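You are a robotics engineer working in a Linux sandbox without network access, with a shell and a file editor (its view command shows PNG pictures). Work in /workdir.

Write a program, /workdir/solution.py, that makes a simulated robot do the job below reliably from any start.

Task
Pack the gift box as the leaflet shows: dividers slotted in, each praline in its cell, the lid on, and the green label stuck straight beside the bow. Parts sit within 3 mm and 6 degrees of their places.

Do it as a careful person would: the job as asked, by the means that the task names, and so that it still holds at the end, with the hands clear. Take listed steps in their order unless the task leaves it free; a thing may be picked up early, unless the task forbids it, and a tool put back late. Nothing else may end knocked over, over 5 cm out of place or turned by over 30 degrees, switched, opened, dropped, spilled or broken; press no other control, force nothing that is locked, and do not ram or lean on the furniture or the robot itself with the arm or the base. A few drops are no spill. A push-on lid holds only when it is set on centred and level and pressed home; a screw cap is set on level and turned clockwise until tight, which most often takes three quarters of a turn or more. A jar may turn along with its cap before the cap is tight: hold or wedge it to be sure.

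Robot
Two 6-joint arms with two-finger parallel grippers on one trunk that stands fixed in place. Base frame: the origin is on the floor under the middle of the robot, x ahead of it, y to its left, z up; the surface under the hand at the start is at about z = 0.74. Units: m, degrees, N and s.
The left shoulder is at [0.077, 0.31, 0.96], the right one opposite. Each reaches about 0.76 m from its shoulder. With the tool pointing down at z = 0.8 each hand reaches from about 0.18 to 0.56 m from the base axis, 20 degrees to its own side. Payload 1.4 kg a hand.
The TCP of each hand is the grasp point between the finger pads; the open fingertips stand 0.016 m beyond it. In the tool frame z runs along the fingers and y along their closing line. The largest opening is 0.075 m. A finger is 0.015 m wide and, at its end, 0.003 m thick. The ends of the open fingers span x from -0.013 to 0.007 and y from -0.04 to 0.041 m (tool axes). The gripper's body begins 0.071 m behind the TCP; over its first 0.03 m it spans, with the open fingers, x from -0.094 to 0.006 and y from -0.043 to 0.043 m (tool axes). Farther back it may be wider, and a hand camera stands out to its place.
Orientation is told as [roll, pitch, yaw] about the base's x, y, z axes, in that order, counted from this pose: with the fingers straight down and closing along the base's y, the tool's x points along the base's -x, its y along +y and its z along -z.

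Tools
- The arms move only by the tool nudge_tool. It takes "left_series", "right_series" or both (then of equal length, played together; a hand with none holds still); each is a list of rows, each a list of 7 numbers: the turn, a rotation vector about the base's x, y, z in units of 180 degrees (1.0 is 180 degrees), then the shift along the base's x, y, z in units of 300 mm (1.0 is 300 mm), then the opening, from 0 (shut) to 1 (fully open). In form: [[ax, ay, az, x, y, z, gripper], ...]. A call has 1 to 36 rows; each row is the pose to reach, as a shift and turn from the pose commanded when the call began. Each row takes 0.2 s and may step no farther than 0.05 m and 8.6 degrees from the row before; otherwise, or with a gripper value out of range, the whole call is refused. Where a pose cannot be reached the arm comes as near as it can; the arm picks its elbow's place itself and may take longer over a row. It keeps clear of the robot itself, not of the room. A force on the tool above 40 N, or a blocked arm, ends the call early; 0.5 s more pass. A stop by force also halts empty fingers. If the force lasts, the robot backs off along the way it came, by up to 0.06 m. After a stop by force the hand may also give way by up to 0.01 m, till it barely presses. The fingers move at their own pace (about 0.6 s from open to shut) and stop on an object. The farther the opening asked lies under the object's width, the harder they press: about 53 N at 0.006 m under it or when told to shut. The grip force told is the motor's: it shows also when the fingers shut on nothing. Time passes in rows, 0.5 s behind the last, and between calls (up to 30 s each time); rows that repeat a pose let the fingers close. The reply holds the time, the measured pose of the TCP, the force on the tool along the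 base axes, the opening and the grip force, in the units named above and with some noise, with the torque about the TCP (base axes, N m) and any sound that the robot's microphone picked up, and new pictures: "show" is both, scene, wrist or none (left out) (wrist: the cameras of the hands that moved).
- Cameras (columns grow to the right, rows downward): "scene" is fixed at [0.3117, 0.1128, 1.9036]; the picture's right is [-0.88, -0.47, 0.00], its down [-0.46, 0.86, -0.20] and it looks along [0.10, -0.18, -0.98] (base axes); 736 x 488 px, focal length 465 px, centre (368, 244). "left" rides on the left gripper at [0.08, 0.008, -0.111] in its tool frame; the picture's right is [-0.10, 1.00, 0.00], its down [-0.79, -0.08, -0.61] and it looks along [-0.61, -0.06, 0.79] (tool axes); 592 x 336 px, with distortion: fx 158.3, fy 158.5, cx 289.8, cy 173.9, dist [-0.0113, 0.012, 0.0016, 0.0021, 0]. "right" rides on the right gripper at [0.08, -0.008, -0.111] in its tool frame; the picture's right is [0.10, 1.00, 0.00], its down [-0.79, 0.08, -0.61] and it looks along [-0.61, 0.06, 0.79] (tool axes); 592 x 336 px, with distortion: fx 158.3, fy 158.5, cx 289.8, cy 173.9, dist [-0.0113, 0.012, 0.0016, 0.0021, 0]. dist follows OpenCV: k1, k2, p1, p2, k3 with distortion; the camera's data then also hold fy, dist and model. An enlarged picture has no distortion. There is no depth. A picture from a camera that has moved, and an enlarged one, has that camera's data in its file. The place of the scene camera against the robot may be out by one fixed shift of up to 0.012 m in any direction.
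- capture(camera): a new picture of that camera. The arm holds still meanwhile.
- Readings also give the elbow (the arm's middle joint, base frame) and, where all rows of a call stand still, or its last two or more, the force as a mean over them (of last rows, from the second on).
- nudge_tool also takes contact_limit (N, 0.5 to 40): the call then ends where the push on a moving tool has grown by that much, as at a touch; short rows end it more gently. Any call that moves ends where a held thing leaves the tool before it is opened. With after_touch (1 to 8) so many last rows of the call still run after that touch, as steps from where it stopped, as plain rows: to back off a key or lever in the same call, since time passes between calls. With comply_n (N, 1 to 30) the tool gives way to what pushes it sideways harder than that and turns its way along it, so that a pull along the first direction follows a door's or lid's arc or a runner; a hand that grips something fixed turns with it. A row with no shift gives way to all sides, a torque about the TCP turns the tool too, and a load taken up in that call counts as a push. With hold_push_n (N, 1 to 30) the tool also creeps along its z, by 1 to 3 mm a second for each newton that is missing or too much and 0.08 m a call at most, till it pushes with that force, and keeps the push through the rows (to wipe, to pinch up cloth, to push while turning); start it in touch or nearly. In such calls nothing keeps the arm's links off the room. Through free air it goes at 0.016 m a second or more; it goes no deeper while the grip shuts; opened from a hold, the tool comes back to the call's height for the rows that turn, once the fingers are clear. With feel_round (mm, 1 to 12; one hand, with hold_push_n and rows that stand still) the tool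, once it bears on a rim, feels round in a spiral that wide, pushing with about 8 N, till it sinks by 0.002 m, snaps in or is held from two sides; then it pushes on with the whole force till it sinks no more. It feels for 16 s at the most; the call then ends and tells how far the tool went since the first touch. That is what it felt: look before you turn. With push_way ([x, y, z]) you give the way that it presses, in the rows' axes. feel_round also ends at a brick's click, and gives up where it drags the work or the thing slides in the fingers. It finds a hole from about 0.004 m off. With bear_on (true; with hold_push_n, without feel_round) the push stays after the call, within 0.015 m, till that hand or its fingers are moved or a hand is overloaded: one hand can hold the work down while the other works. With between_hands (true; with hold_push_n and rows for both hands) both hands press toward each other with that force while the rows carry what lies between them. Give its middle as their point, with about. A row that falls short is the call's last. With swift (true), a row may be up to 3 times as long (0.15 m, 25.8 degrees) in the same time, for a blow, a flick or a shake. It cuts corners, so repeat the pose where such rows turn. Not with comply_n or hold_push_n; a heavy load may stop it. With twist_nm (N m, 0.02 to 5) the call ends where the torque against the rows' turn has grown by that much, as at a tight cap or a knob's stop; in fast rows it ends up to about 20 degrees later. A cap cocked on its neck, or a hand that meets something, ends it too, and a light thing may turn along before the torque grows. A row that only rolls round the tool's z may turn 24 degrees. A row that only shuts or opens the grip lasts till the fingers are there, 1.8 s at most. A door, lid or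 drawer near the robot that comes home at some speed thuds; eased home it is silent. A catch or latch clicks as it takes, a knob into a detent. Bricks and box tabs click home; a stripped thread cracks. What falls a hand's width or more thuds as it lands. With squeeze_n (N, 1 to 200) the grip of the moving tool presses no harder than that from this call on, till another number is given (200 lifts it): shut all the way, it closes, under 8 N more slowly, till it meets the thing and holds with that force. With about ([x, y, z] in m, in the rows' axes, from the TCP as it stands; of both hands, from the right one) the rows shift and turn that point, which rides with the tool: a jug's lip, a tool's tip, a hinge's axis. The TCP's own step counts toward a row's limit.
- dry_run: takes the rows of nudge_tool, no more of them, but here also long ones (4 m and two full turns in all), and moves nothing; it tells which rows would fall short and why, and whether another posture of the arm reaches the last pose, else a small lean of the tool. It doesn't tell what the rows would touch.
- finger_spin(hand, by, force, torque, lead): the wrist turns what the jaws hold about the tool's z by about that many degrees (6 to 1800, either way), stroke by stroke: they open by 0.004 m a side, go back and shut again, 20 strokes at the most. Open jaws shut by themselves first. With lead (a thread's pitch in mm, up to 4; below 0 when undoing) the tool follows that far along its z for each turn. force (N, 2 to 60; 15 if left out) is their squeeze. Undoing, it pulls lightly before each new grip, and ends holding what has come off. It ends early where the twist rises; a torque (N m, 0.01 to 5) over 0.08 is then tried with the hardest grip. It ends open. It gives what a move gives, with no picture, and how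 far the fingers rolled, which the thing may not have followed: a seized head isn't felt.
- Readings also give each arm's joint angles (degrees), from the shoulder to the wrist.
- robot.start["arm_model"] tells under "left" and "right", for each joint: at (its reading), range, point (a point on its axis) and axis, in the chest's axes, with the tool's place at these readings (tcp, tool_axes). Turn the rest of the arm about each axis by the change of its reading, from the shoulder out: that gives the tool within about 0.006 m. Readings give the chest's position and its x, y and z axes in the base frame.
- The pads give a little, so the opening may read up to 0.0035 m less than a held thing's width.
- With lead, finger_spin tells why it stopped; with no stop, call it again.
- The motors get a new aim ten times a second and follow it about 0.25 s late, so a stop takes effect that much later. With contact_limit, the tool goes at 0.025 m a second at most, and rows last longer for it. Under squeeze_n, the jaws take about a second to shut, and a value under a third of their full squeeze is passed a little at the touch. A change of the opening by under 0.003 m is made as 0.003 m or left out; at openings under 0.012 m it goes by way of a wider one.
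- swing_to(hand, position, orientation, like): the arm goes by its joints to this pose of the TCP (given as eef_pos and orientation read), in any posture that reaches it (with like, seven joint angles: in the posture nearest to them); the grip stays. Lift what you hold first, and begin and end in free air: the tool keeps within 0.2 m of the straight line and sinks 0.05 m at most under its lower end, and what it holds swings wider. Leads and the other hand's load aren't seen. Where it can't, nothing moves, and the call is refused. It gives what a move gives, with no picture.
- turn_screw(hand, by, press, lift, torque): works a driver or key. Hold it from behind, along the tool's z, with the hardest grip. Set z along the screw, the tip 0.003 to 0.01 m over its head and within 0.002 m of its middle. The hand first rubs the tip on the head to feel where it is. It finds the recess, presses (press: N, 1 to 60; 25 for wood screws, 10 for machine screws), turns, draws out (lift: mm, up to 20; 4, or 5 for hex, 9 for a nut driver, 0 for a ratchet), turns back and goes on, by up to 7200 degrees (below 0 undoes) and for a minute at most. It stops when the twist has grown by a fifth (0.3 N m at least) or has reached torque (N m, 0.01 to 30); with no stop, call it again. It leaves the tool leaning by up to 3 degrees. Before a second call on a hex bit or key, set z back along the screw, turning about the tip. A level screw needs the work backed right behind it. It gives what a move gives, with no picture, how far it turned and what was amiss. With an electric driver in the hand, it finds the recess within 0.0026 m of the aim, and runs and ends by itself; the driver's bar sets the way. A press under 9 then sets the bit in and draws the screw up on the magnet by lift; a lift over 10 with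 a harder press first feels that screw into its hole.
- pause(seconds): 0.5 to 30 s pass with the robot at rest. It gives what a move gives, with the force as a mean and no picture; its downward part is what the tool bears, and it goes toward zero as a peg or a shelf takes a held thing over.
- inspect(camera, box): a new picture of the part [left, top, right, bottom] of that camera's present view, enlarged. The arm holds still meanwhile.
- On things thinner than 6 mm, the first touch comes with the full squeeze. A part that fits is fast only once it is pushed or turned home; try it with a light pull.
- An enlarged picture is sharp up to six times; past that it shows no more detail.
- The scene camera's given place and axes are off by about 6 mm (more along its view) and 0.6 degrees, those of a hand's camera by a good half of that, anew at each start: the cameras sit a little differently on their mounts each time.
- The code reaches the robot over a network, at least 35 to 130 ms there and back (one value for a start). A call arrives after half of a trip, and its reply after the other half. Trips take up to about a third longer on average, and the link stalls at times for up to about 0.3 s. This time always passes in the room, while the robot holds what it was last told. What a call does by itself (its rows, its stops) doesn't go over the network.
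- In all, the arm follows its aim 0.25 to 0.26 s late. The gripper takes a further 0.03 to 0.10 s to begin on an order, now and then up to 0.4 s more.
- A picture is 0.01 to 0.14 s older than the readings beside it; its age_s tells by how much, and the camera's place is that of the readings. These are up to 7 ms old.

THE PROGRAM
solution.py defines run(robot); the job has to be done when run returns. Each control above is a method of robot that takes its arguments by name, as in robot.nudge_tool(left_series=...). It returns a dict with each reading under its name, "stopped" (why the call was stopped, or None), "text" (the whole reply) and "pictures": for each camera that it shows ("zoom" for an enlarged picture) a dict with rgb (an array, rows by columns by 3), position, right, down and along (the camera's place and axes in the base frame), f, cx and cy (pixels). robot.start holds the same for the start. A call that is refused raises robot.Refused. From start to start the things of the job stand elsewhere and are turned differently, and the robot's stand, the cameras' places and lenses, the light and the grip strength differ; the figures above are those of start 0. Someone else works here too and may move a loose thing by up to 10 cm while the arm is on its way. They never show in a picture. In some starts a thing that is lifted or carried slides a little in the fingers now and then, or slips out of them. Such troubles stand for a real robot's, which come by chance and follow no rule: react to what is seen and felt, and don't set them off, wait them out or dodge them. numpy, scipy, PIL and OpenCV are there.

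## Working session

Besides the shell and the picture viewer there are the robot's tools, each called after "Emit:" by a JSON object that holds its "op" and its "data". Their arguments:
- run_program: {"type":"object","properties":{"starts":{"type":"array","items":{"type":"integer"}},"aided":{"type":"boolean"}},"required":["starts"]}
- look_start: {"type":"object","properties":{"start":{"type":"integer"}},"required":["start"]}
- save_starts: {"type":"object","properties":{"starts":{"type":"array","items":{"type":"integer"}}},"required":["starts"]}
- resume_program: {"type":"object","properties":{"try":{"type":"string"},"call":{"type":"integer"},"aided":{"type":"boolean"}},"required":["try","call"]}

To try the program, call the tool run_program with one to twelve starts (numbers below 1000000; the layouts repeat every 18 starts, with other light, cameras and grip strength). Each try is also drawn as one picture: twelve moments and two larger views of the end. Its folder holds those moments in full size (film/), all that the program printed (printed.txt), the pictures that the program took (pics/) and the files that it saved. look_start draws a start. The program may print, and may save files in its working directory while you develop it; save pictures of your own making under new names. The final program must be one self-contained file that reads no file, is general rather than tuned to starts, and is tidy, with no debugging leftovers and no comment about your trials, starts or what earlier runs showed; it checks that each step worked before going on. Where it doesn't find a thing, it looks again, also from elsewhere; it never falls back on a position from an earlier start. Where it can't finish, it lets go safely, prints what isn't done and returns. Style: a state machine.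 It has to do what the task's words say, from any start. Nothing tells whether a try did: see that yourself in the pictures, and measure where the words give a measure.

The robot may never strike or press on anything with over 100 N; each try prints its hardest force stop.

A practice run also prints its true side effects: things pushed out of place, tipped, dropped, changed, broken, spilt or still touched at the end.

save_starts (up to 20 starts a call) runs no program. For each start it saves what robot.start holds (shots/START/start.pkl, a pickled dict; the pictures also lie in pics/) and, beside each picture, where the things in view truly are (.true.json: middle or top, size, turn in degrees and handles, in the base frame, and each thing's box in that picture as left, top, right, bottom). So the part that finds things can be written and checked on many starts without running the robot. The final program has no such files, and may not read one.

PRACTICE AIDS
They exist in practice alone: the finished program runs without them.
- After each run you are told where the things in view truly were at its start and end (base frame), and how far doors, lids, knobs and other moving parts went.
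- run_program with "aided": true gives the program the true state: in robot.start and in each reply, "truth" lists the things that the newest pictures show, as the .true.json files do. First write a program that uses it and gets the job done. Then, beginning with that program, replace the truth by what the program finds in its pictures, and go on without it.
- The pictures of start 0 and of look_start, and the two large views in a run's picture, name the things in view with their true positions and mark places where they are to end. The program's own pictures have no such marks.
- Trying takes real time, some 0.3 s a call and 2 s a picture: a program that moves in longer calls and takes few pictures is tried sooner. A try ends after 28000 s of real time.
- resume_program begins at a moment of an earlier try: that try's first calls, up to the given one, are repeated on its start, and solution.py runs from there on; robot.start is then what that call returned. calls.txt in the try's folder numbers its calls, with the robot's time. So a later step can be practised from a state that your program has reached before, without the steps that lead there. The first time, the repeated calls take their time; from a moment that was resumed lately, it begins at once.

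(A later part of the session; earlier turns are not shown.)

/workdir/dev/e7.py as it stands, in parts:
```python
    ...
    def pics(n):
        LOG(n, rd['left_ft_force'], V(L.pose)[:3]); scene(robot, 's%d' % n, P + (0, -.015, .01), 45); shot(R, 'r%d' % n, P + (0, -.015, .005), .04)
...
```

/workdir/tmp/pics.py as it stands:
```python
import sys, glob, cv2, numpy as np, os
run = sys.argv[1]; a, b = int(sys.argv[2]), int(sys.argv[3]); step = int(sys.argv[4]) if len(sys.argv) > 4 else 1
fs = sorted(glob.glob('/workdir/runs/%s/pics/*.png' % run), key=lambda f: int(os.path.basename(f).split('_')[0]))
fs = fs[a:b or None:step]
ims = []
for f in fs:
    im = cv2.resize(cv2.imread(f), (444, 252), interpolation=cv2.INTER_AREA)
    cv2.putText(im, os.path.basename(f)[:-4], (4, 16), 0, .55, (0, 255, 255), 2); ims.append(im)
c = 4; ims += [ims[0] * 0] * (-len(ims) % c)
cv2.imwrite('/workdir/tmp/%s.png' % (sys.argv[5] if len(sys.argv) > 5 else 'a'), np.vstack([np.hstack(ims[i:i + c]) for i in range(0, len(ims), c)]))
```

View /workdir/tmp/a.png

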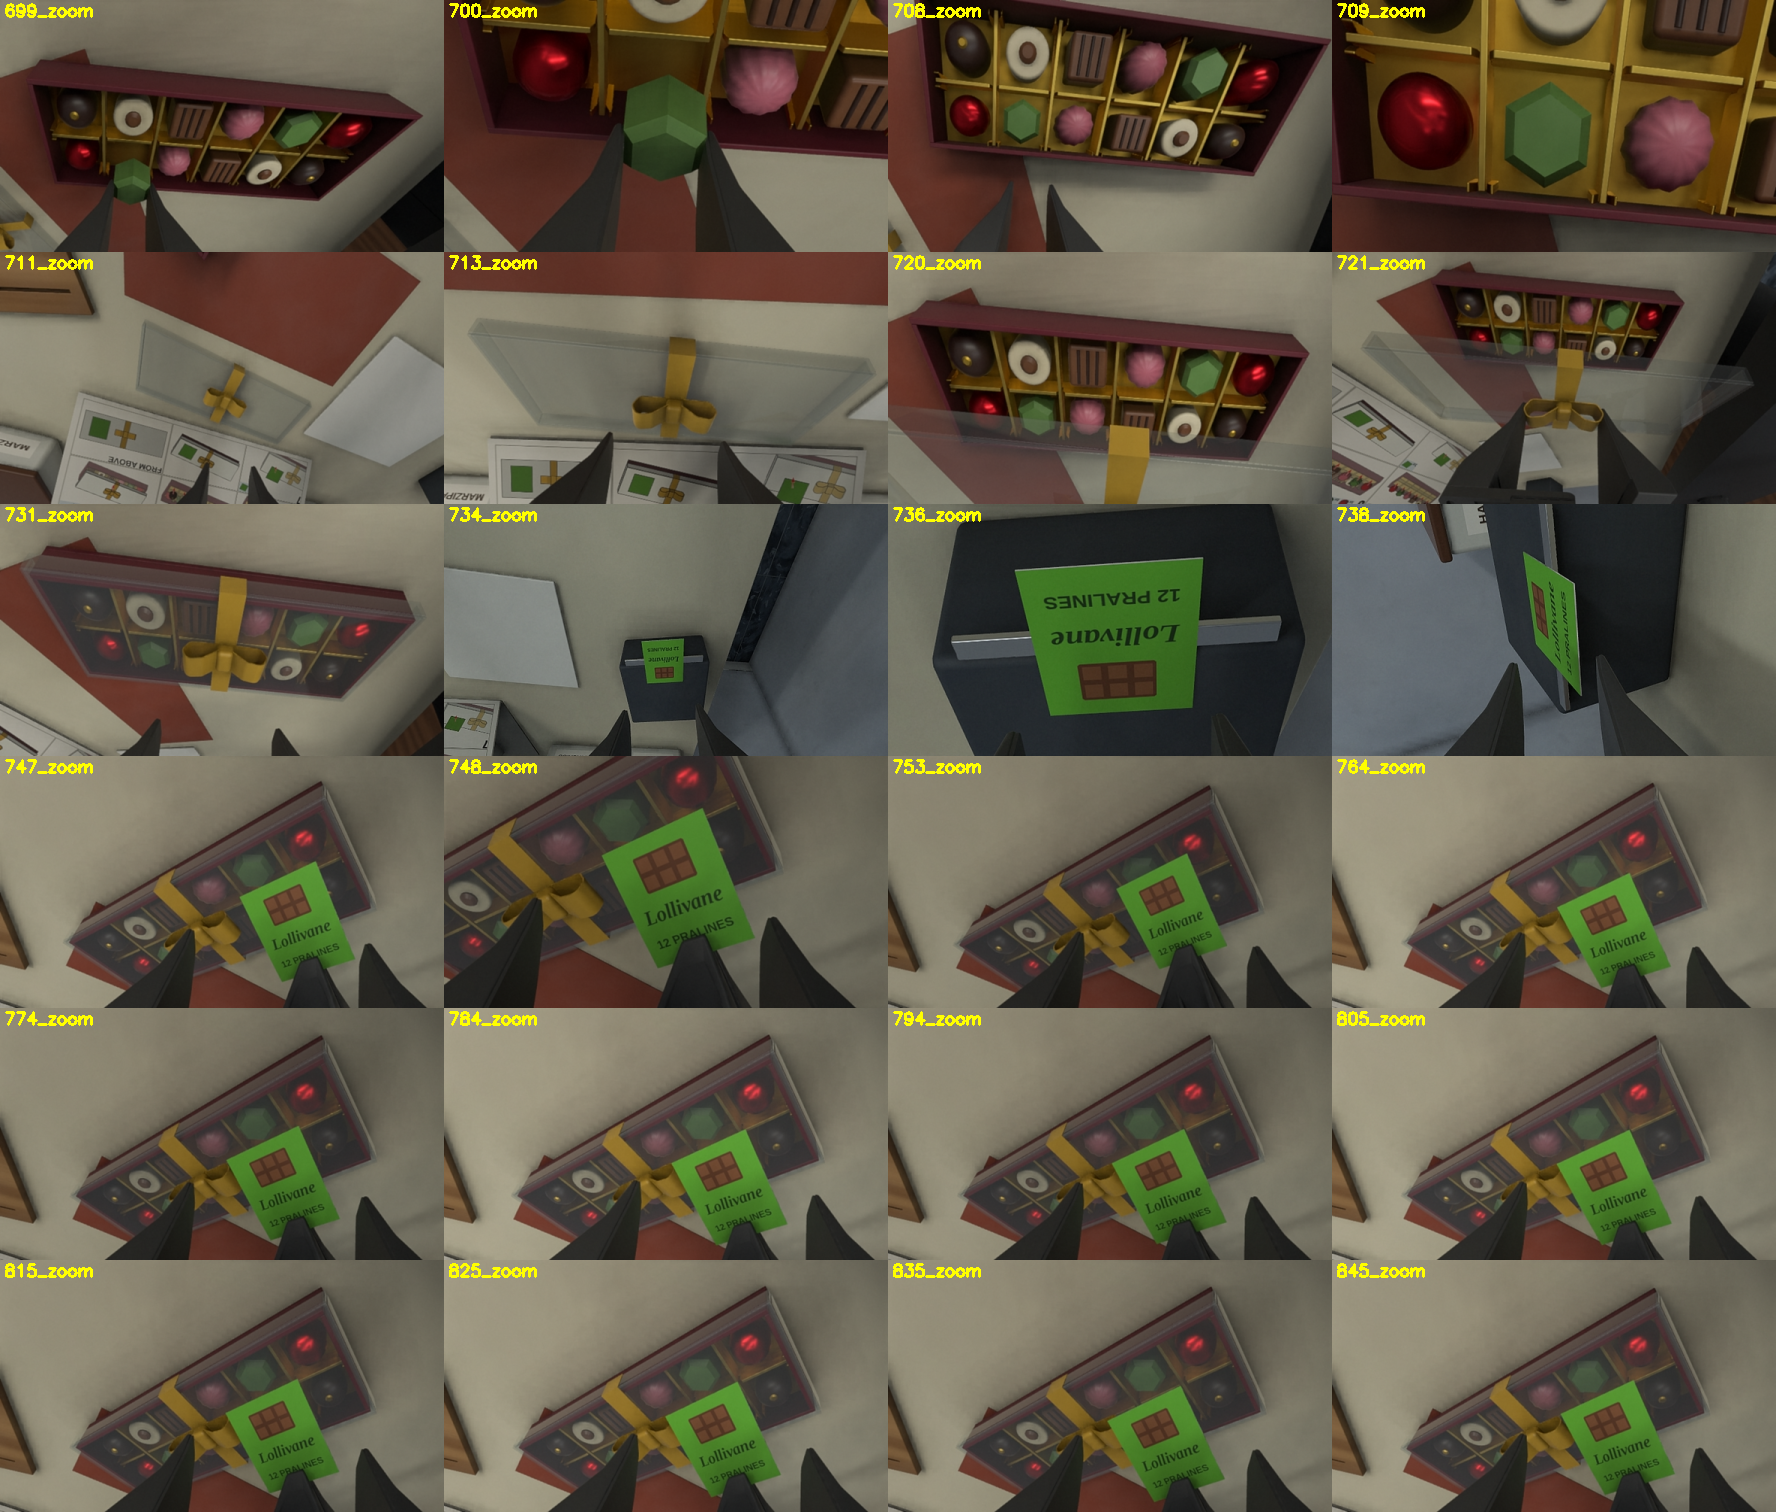

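View /workdir/tmp/b.png

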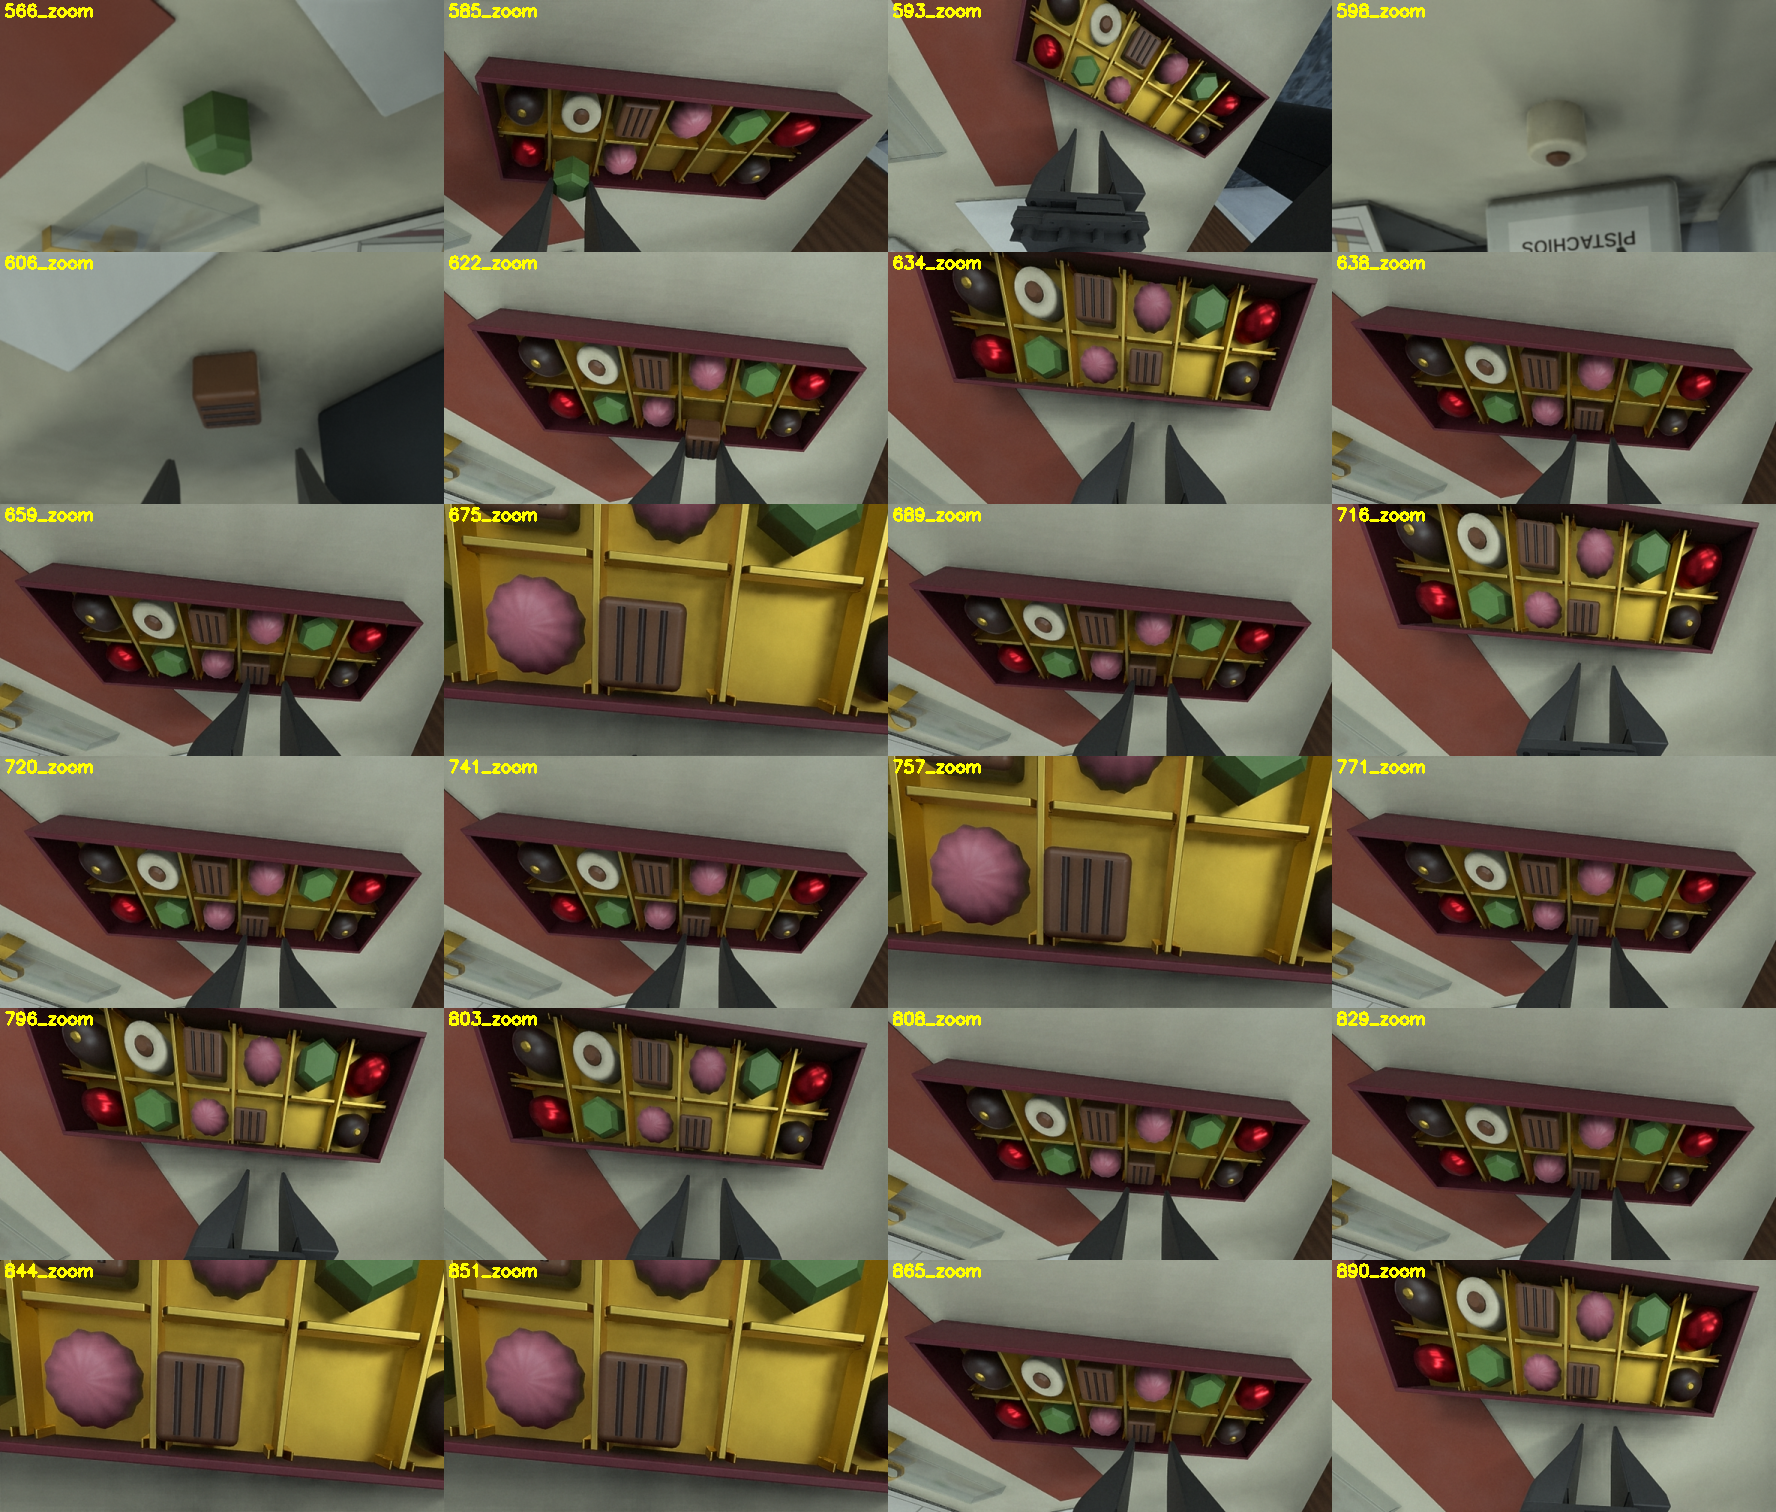

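```bash
cd /workdir && python3 - <<'E'
import glob, os
fs = sorted(glob.glob('/workdir/runs/089_start578/pics/*.png'), key=lambda f: int(os.path.basename(f).split('_')[0]))
n = [os.path.basename(f) for f in fs]
i = n.index('622_zoom.png'); print(i, len(n), n[i:i+14])
os.system('python3 tmp/pics.py 089_start578 %d %d 1 b' % (i, i + 12))
E
awk '$1>=570 && $1<=650' runs/089_start578/calls.txt | awk '{printf "%s:%s:%s  ", $1,$2,$4}'; echo; grep -n "class Praline" -A32 src/d_parts.py; grep -n "^PITCH\|^BOX_HEIGHT\|^DIVIDER\|^CELLS\|^BOX\b\|^BOX =\|DIVIDER_HEIGHT" src/*.py | head -20
```

```text
124 162 ['622_zoom.png', '623_zoom.png', '634_zoom.png', '635_zoom.png', '638_zoom.png', '648_zoom.png', '659_zoom.png', '674_zoom.png', '675_zoom.png', '678_zoom.png', '689_zoom.png', '701_zoom.png', '716_zoom.png', '717_zoom.png']
570:1213.6:nudge_tool  571:1215.0:nudge_tool  572:1216.4:nudge_tool  573:1217.8:nudge_tool  574:1219.1:nudge_tool  575:1220.4:nudge_tool  576:1222.8:nudge_tool  577:1226.8:nudge_tool  578:1226.9:inspect  579:1227.0:inspect  580:1228.1:nudge_tool  581:1232.6:nudge_tool  582:1232.6:inspect  583:1234.9:nudge_tool  584:1237.4:nudge_tool  585:1239.7:nudge_tool  586:1241.8:nudge_tool  587:1243.9:nudge_tool  588:1246.0:nudge_tool  589:1248.5:nudge_tool  590:1249.5:nudge_tool  591:1251.2:nudge_tool  592:1251.3:inspect  593:1253.0:nudge_tool  594:1254.5:nudge_tool  595:1256.5:nudge_tool  596:1258.3:nudge_tool  597:1259.9:nudge_tool  598:1261.5:nudge_tool  599:1263.1:nudge_tool  600:1265.0:nudge_tool  601:1266.0:nudge_tool  602:1267.8:nudge_tool  603:1267.9:inspect  604:1269.5:nudge_tool  605:1271.3:nudge_tool  606:1273.3:nudge_tool  607:1274.9:nudge_tool  608:1276.5:nudge_tool  609:1278.0:nudge_tool  610:1279.6:nudge_tool  611:1281.6:nudge_tool  612:1283.0:nudge_tool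  613:1285.2:nudge_tool  614:1285.9:swing_to  615:1286.7:swing_to  616:1290.7:nudge_tool  617:1290.8:inspect  618:1290.9:inspect  619:1292.0:nudge_tool  620:1296.0:nudge_tool  621:1296.0:inspect  622:1297.7:nudge_tool  623:1299.2:nudge_tool  624:1301.2:nudge_tool  625:1302.8:nudge_tool  626:1304.4:nudge_tool  627:1306.0:nudge_tool  628:1307.5:nudge_tool  629:1309.5:nudge_tool  630:1310.3:nudge_tool  631:1312.1:nudge_tool  632:1312.2:inspect  633:1313.8:nudge_tool  634:1315.6:nudge_tool  635:1317.0:nudge_tool  636:1319.0:nudge_tool  637:1320.7:nudge_tool  638:1322.4:nudge_tool  639:1324.0:nudge_tool  640:1325.6:nudge_tool  641:1327.5:nudge_tool  642:1328.5:nudge_tool  643:1330.3:nudge_tool  644:1330.4:inspect  645:1331.8:nudge_tool  646:1333.6:nudge_tool  647:1335.8:nudge_tool  648:1337.4:nudge_tool  649:1339.0:nudge_tool  650:1340.5:nudge_tool  
299:class Praline:
300-    """Its pose is the level frame that it would have if it were set upright about its middle."""
301-    kind: Kind
302-    pose: np.ndarray = None
303-    lean: np.ndarray = field(default_factory=lambda: np.eye(4))
304-    staged: bool = False
305-    size = (0.029, 0.029, 0.022)
306-
307-    def lay(self, frame):
308-        """Takes over the true frame of the praline."""
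309-        tip = unit(np.cross(frame[:3, 2], UP)) * tilt_of(frame)
310-        self.pose = level(at(apply(frame, MIDDLE[:3, 3]), pose(turn=tip) @ frame)) @ inv(MIDDLE)
311-        self.lean = inv(self.pose) @ frame if tilt_of(frame) > 7 else np.eye(4)
312-        return self
313-
314-    @property
315-    def toppled(self):
316-        return tilt_of(self.lean) > STEADY_LEAN
317-
318-    def directions(self, radial):
319-        """The ways, in its pose's axes, in which the hand may face to grip it squarely."""
320-        if self.toppled:
321-            return heading(self.lean[:3, 2]) + np.arange(0, 360, 90)
322-        return np.arange(90, 450, self.kind.flats) if self.kind.flats else radial + np.arange(-90, 91, 15)
323-
324-
325-# The leaflet's back row from left to right, then its front row; places are in the box's frame.
326-CELLS = ([Praline(kind, shift((k - 2.5) * PITCH, PITCH / 2, FLOOR)) for k, kind in enumerate(KINDS)]
327-         + [Praline(kind, shift((k - 2.5) * PITCH, -PITCH / 2, FLOOR)) for k, kind in enumerate(KINDS[::-1])])
src/d_parts.py:7:DIVIDER_HEIGHT, DIVIDER_THICKNESS, RACK_HEIGHT = 0.016, 0.002, 0.010
src/d_parts.py:96:BOX = Shape("box", (BOX_LENGTH, BOX_WIDTH, BOX_HEIGHT), box_edges, (0.14, [
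src/d_parts.py:118:        return self.length, DIVIDER_THICKNESS, DIVIDER_HEIGHT
src/d_parts.py:127:DIVIDERS = (LONG_DIVIDER, *SHORT_DIVIDERS)
src/d_parts.py:326:CELLS = ([Praline(kind, shift((k - 2.5) * PITCH, PITCH / 2, FLOOR)) for k, kind in enumerate(KINDS)]
src/h_job.py:8:DIVIDER_GRIP, CELL_GRIP, PRALINE_SQUEEZE = 0.0085, 0.012, 3
```

View /workdir/tmp/b.png

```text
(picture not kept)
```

```bash
cd /workdir && sed -n 52,250p src/g_cell.py
```

```text
class Workplace:
    """The two arms, what they know of the things on the table, and how they look and get about."""

    def __init__(self, robot):
        readings = dict(robot.start)
        self.left, self.right = Arm(robot, readings, "left"), Arm(robot, readings, "right")
        self.known, self.misread = {}, Counter()
        self.loose, self.packed, self.slotted = [], [], []
        self.parked, self.load, self.missing = set(), None, None

    def solids(self, *without):
        """Everything that the hands must keep clear of, but for the things named."""
        def whole(shape, frame):
            if shape is BOX:
                return box_walls(frame)
            if shape is LABEL:
                return [Solid(at((*apply(frame, (0.038, 0, 0))[:2], TABLE), frame), (0.14, 0.12, DISPENSER_HEIGHT))]
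            extra = [Solid(frame, (BOW, 0.02, shape.size[2] + 0.02))] if shape in (LID, PACKAGE) else []
            return [Solid(frame, shape.size)] + extra
        solids = [TABLE_TOP, ROBOT_BASE]
        for shape, frame in self.known.items():
            solids += whole(shape, frame) if shape not in without else []
        for divider in DIVIDERS:
            holder, frame = (BOX, divider.place) if divider in self.slotted else (RACK, divider.slot)
            if holder in self.known and holder not in without and divider not in without:
                solids.append(Solid(self.known[holder] @ frame, divider.size))
        frames = [praline.pose for praline in self.loose if praline not in without]
        frames += [self.known[BOX] @ cell.pose for cell in self.packed if BOX in self.known and cell not in without]
        return solids + [Solid(frame, Praline.size, 0.0145) for frame in frames]

    def cost(self, arm, tool, opening, solids, wanted=0.012):
        strain = arm.model.strain(tool)
        return strain if np.isinf(strain) else strain + crowding(clearance(tool, hand_spheres(opening), solids), wanted)

    def travel(self, arm, target, lowest=0.81, alone=True):
        """Goes up, across by the joints and down again, as low as the hand and its load stay clear."""
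        if alone:
            self.park(self.right if arm is self.left else self.left)
        self.parked.discard(arm.name)
        spheres, solids, start = hand_spheres(round(arm.opening, 3)), self.solids(), arm.pose
        if self.load and self.load.arm is arm:
            spheres = np.vstack([spheres, footprint(self.load.thing, self.load.held)])
            solids = self.solids(self.load.thing)
        for height in [height for height in TRAVEL_HEIGHTS if height >= lowest]:
            above, over = (raised(end, max(height - end[2, 3], 0)) for end in (start, target))
            up, down = arm.model.line(start, above, 0.02), arm.model.line(over, target, 0.02)
            count = int(max(np.abs(down[0] - up[-1]).max() / 5, gap(above, over)[0] / 0.04)) + 1
            across = np.linspace(up[-1], arm.model.line(over, over, 1)[0], count + 1)
            # The farther the arm reaches out, the more it sags on its way.
            if all(clearance(tool, spheres, solids) > 0.012 + 0.12 * max(arm.model.radius(tool[:3, 3]) - 0.45, 0)
                   for tool in map(arm.model.forward, across)):
                break
        arm.follow([*up, *across[1:], *down])

    def park(self, arm):
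        if arm.name not in self.parked:
            self.travel(arm, resting_pose(arm), 0.84, alone=False)
            self.parked.add(arm.name)

    def viewpoint(self, arm, point, distance, tilt=0, turn=0):
        """A pose from which the camera sees a point this far ahead of the fingers."""
        solids = self.solids()
        options = [(more / 30, arm.facing(point, tilt + more, turn) @ shift(z=-distance)) for more in range(0, 64, 4)]
        return cheapest(options, lambda tool: self.cost(arm, tool, FULL_OPENING, solids, 0.04), "look from there")

    def overview(self, arm, point, distance=0.24):
        """Goes to take a wide picture of the table around a point."""
        self.travel(arm, self.viewpoint(arm, (*point[:2], TABLE), distance))
        return arm.look(apply(arm.pose, [(x, y, 0.24) for x in (0.1, -0.14) for y in (-0.27, 0.27)]), 0)

    def arm_for(self, point):
        return self.left if point[1] > 0.04 and self.left.calibrated else self.right

    def recognise(self, view, shape, area, yaw=0):
        """The fit of a thing that stands somewhere in this area, if the picture shows it."""
        score, guess = search(view, shape.pattern, area, np.arange(-90, 90, 4) + yaw)
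        guess = raised(guess, DISPENSER_HEIGHT if shape is LABEL else 0)
        fit = track(view, shape.edges, guess, [0.015] * 3 + [4] * 3, (24, 12, 6, 3, 2))
        LOG("recognise", shape.name, "%.2f %.2f" % (score, fit.share), V(fit.pose))  #DEV
        return fit if fit.share > shape.share and score + 0.6 * fit.share > 0.82 else None

    def find(self, shape):
        """Searches the table for a thing, beginning where it was last seen."""
        last = self.known.get(shape)
        for point in ([] if last is None else [last[:2, 3]]) + list(LOOKOUTS[shape]):
            view = self.overview(self.arm_for(point), point)
            fit = self.recognise(view, shape, WORK_AREA, 0 if last is None else yaw_of(last))
            if fit:
                self.known[shape], self.missing = level(fit.pose), None
                return self.known[shape]
        raise Setback("the %s is not to be seen" % shape.name)

    def measure(self, arm, shape, view=None):
        """Measures a known thing from where the arm is. Returns how far it is from where it was."""
        last = self.known[shape]
        view = view or arm.look(apply(last, shape.corners))
        # An end shows as several lines side by side, so the fit also begins a little to either side.
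        fits = [track(view, shape.edges, last @ shift(x), [0.005] * 3 + [1.5] * 3) for x in (0, -0.006, 0.006)]
        fit = max(fits, key=lambda fit: fit.hits * (1.15 if fit is fits[0] else 1))
        LOG("measure", shape.name, "%.2f" % fit.share, V(fit.pose), "" if fit is fits[0] else "SHIFTED %s" % [f.hits for f in fits])  #DEV
        if fit.share < 0.55 or gap(fit.pose, last)[0] > 0.005:
            afresh = self.recognise(view, shape, around(last[:3, 3], 0.12), yaw_of(last))
            fit = afresh if afresh and afresh.share > fit.share + 0.1 else fit
        if fit.share < shape.share * max(1 - 0.15 * self.misread[shape], 0.6):
            self.missing = shape
            raise Setback("the %s is not where it was" % shape.name)
        self.known[shape], self.missing = fit.pose, None
        return norm(apply(fit.pose, shape.corners) - apply(last, shape.corners), axis=1).max()

    def hover(self, arm, shape, target):
        """Goes to target(), a pose that depends on where a thing is, until a look shows the thing there."""
        for _ in range(5):
            self.travel(arm, target())
            if self.measure(arm, shape) < 0.008:
                return
        raise Setback("the %s keeps moving" % shape.name)

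    def approach(self, arm, shape, grip, opening):
        """Brings the open fingers to a grip on a known thing, after a last look from just above."""
        arm.grip = opening / FULL_OPENING
        self.hover(arm, shape, lambda: raised(self.known[shape] @ grip, 0.03))
        target = self.known[shape] @ grip
        arm.line(raised(target, 0.016), step=0.008)
        arm.settle(raised(target, 0.016), 0.003, 0.004, 3)
        arm.line(raised(target, 0.001), step=0.004)
        arm.settle(target, 0.001, 0.0012, 4)

    def let_go(self, arm, opening, rise=0.04):
        if self.load and not self.load.present:
            raise Setback("the hand has lost what it held")
        self.load, width = None, arm.opening
        arm.open_to(max(opening, width + LEAST_OPENING))
        LOG("opened", width, arm.opening)  #DEV
        if arm.opening < width + LEAST_OPENING / 2:
            arm.open_to(width + 2 * LEAST_OPENING)
        arm.line(raised(arm.pose, 0.015), raised(arm.pose, rise), step=0.008)

    def note_pralines(self, view, area=PRALINE_AREA):
        """Brings the list of loose pralines up to date for the part of the table in this picture."""
        def shown(point):
            pixels = view.project(cuboid(0.04, 0.04, 0.025) + point)
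            return (area[0] < point[0] - 0.01 < area[1] - 0.02 and area[2] < point[1] - 0.01 < area[3] - 0.02
                    and view.holds(pixels, 4).all() and view.sample(view.clear, pixels[None]).all())
        solids = [Solid(frame, (*shape.size[:2], 1)) for shape, frame in self.known.items() if shape in (BOX, RACK)]
        fresh = []
        for _, point, kind in sorted(((*spot, kind) for kind in KINDS for spot in kind.spots(view, area)),
                                     key=lambda spot: -spot[0]):
            if (all(solid.distance(point[None])[0] > 0.006 for solid in solids)
                    and all(norm(point - other.pose[:3, 3]) > 0.02 for other in fresh)):
                same = [old for old in self.loose if old.kind is kind and norm(point - old.pose[:3, 3]) < 0.018]
                fresh.append(same[0] if same and same[0] not in fresh else Praline(kind, pose(point)))
        self.loose = fresh + [old for old in self.loose if not shown(old.pose[:3, 3])
                              and all(gap(old.pose, new.pose)[0] > 0.022 for new in fresh)]

    def measure_praline(self, arm, praline):
        """Measures a loose praline from close by. Returns how far it is from where it was."""
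        last, kind = praline.pose, praline.kind
        view = arm.look(apply(last, cuboid(*praline.size)), 0.03)
        near = [point for _, point in kind.spots(view, around(last[:3, 3], 0.04))]
        point = min(near, key=lambda point: norm(point - last[:3, 3]), default=last[:3, 3])
        heights = last[2, 3] + np.array([0, 0.005, -0.005, 0.012, -0.012])
        fit = kind.locate(view, point, heights, yaw_of(last))
        LOG("praline", kind.name, len(near), "%.2f t%d" % (fit.share, tilt_of(fit.pose)), V(fit.pose))  #DEV
        if fit.share < 0.55:
            self.loose.remove(praline)
            self.note_pralines(self.overview(arm, last[:2, 3], 0.2))
            raise Setback("the %s praline is not where it was" % kind.name)
        praline.lay(fit.pose)
        self.loose = [other for other in self.loose if other is praline or gap(other.pose, praline.pose)[0] > 0.02]
        return gap(praline.pose, last)[0]

    def calibrate(self, arm):
        """Learns the arm's camera and joints from its own fingers and from five looks at the box."""
        side = arm.model.side
        arm.open_to(FULL_OPENING)
        self.travel(arm, at((0.36, 0.1 * side, 1.0), rot_y(-15) @ FINGERS_DOWN))
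        balance_colours(arm)
        for point in ((0.25, 0.22), (0.27, 0.36), (0.26, 0.08), (0.3, 0.48)):
            self.travel(arm, at((point[0], point[1] * side, 0.88), FINGERS_DOWN))
            if calibrate_mount(arm):
                break
        else:
            raise Setback("the fingertips are not seen clearly")
        first = BOX not in self.known
        box = self.find(BOX) if first else self.known[BOX]
        box, sightings = at((*box[:2, 3], TABLE), level(box)), []
        for tilt, turn in ((10, 0), (30, -50), (5, 55), (35, 35), (5, -35)):
            self.travel(arm, self.viewpoint(arm, box[:3, 3], 0.21, tilt, turn) @ shift(x=0.03))
            view = arm.look(apply(box, BOX.corners), 0.03)
            fit = self.recognise(view, BOX, around(box[:3, 3], 0.12), yaw_of(box))
            if fit:
                joints = arm.model.inverse(view.tool) - arm.offsets
                sightings.append((joints, inv(view.tool) @ fit.pose, fit.covariance))
        if len(sightings) >= 4:
            box, error = calibrate_joints(arm, sightings, box, (0.03, 0.03, 5) if first else (0.003, 0.003, 0.5))
            LOG("calibrated", arm.name, arm.offsets, V(box), "%.1f" % (error * 1e3))  #DEV
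            self.known[BOX], arm.calibrated = box, error < 0.004
        if not arm.calibrated:
            raise Setback("the looks at the box do not agree")
```

```bash
cd /workdir && sed -n 85,247p src/b_arm.py
```

```text
    """

    def __init__(self, robot, readings, name):
        self.robot, self.readings, self.name = robot, readings, name
        self.stated = self.model = Kinematics(1 if name == "left" else -1)
        self.offsets, self.calibrated = np.zeros(6), False
        if "pictures" not in readings or name not in readings["pictures"]: return  #DEV
        self.command = self.reading
        self.lens = readings["pictures"][name]
        self.stated_mount = self.mount = inv(self.reading) @ stated_camera(self.lens)
        self.gains = np.ones(3)
        self.grip = min(1.0, self.opening / FULL_OPENING)
        self.lead = {1: FRICTION_BAND.copy(), -1: -FRICTION_BAND}

    @property
    def reading(self):
        roll, pitch, yaw = self.readings[self.name + "_orientation"]
        return at(self.readings[self.name + "_eef_pos"],
                  rot_z(yaw) @ rot_y(pitch) @ rot_x(roll) @ FINGERS_DOWN)

    @property
    def joints(self):
        return self.stated.inverse(self.reading) + self.offsets

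    @property
    def pose(self):
        return self.model.forward(self.joints)

    @property
    def opening(self):
        return self.readings[self.name + "_opening"]

    @property
    def slack(self):
        """The command's offset at which no joint is pushed either way."""
        return (self.lead[1] + self.lead[-1]) / 2

    def send(self, commands, **options):
        """Plays commanded poses, split up to fit the row limits."""
        poses, last = [], self.command
        for target in commands:
            distance, angle = gap(last, target)
            count = int(max(distance / 0.048, angle / 8.3)) + 1
            poses += [blend(last, target, (k + 1) / count) for k in range(count)]
            last = target
        for first in range(0, len(poses), 36):
            part = poses[first:first + 36]
            rows = [[*rotation_vector(p @ inv(self.command)) / 180,
                     *(p[:3, 3] - self.command[:3, 3]) / 0.3, self.grip] for p in part]
            reply = self.robot.nudge_tool(**{self.name + "_series": np.array(rows).tolist()}, **options)
            self.readings.update(reply)
            self.command = part[-1]
            if reply["stopped"]:
                self.command = self.reading
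                self.lead = {1: FRICTION_BAND.copy(), -1: -FRICTION_BAND}
                raise Setback(reply["stopped"])
            if "out of reach" in reply["text"]:
                self.command = self.reading
                self.anchor()
                if gap(self.reading, poses[-1])[0] > 0.03:
                    raise Setback("the %s hand does not get to its place" % self.name)
                break

    def follow(self, path, free=True):
        """Follows a path of joint angles and eases off. In free air it learns from where it came to rest."""
        last, way, commands = self.joints, np.zeros(6), []
        for q in path:
            moving = np.abs(q - last) > 0.06
            way = np.where(moving, np.sign(q - last), way)
            last = np.where(moving, q, last)
            leads = np.where(way > 0, self.lead[1], np.where(way < 0, self.lead[-1], self.slack))
            commands.append(last + leads)
        commands += [commands[-1]] * 2 + [last + self.slack]
        self.send([self.stated.forward(np.clip(q - self.offsets, JOINT_LOW, JOINT_HIGH)) for q in commands])
        lesson = np.clip(0.5 * (last - self.joints), -0.25, 0.25) * free
        for sign in (1, -1):
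            learned = self.lead[sign] + np.where(way == sign, lesson, 0)
            self.lead[sign] = sign * np.clip(sign * learned, 0.4 * FRICTION_BAND, 1.9 * FRICTION_BAND)

    def line(self, *targets, step=0.03, free=True):
        """Moves the TCP along straight lines, at most step metres per row."""
        stops = (self.pose, *targets)
        self.follow([q for a, b in zip(stops, targets) for q in self.model.line(a, b, step)], free)

    def creep(self, target, step=0.003, joints=ALL_BUT_ELBOW, tip=(0, 0, 0)):
        """A short, slow and exact move of a point of the tool. The elbow, which sticks and jumps, stays as it is."""
        start, q, path = self.pose, self.joints, []
        count = int(gap(start, target)[0] / step) + 1
        for k in range(count):
            q = self.model.nearest(blend(start, target, (k + 1) / count), q, joints, tip=tip)
            path.append(q)
        self.follow(path)

    def settle(self, target, sideways=0.0005, height=0.0015, tries=8):
        """Repeats small corrections, each with the smoothest joints that can make it, ever less strictly."""
        for count in range(tries):
            ease = 1 + max(count - 2, 0) / 3
            off = target[:3, 3] - self.pose[:3, 3]
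            turn = rotation_vector(target @ inv(self.pose))
            LOG("  settle", off * 1e3, turn)  #DEV
            if norm(turn[:2]) > 1.3 * ease or norm(off) > 0.008:
                self.line(target, step=0.01)
            elif max(abs(off[2]) / height, norm(off[:2]) / sideways, abs(turn[2]) / 0.3) > ease:
                smooth = self.model.nearest(target, self.joints, SMOOTH_JOINTS, 0.05)
                if abs(self.model.forward(smooth)[2, 3] - target[2, 3]) < height * ease:
                    self.follow([smooth])
                else:
                    self.creep(target)
            else:
                break

    def ease(self, target, tip):
        """Brings a point of the tool to its place with no risk of a jump. The tool may tilt a little."""
        for tolerance in (0.0004, 0.0004, 0.0005, 0.0006, 0.0008, 0.001):
            LOG("  ease", (apply(target, tip) - apply(self.pose, tip)) * 1e3, rotation_vector(target @ inv(self.pose)))  #DEV
            if norm((apply(target, tip) - apply(self.pose, tip)) * (1, 1, 0.5)) < tolerance:
                break
            self.creep(target, 0.005, SMOOTH_JOINTS, tip)

    def swing(self, target):
        """Goes by the joints, in free air."""
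        joints = self.model.inverse(target) - self.offsets
        command = self.stated.forward(joints)
        turn = command @ inv(FINGERS_DOWN)
        angles = np.degrees([np.arctan2(turn[2, 1], turn[2, 2]), -np.arcsin(turn[2, 0]),
                             np.arctan2(turn[1, 0], turn[0, 0])])
        self.readings.update(self.robot.swing_to(
            hand=self.name, position=command[:3, 3].tolist(), orientation=angles.tolist(),
            like=np.insert(joints, 2, 0).tolist()))
        self.command = command

    def anchor(self):
        """A stop shifts the commands of both arms. A swing on the spot gives this one a known command."""
        with suppress(self.robot.Refused):
            self.swing(self.pose)

    def open_to(self, width, **options):
        self.grip = float(np.clip(width / FULL_OPENING, 0, 1))
        self.send([self.command], **options)

    def close(self, force=200):
        """Shuts the fingers and returns the width at which they stop."""
        self.open_to(0, squeeze_n=force)
        return self.opening

    def facing(self, point, tilt, turn=0.0):
        """The tool at a point, leaning away from the shoulder and rolled round its own axis."""
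        return at(point, rot_z(self.model.azimuth(point)) @ rot_y(-tilt) @ rot_z(turn) @ FINGERS_DOWN)

    def look(self, points, border=0.01):
        """An enlarged picture of the hand camera that takes in these points."""
        seen = apply(inv(self.pose @ self.mount), points).reshape(-1, 3)
        depth = np.maximum(seen[:, 2:], 0.05)
        pixels = seen[:, :2] / depth * self.lens["f"] + [self.lens["cx"], self.lens["cy"]]
        size, margin = np.array(self.lens["rgb"].shape[1::-1]), border * self.lens["f"] / depth
        low, high = (pixels - margin).min(0), (pixels + margin).max(0)
        half = size / 2 * np.clip(((high - low) / size).max(), 1 / 5, 0.9)
        middle = np.clip((low + high) / 2, half, size - half)
        box = np.r_[middle - half, middle + half].round().astype(int).tolist()
        picture = self.robot.inspect(camera=self.name, box=box)["pictures"]["zoom"]
        joints = self.stated.inverse(stated_camera(picture) @ inv(self.stated_mount)) + self.offsets
        tool = self.model.forward(joints)
        return View(picture, tool @ self.mount, tool, self.opening, self.gains)
```

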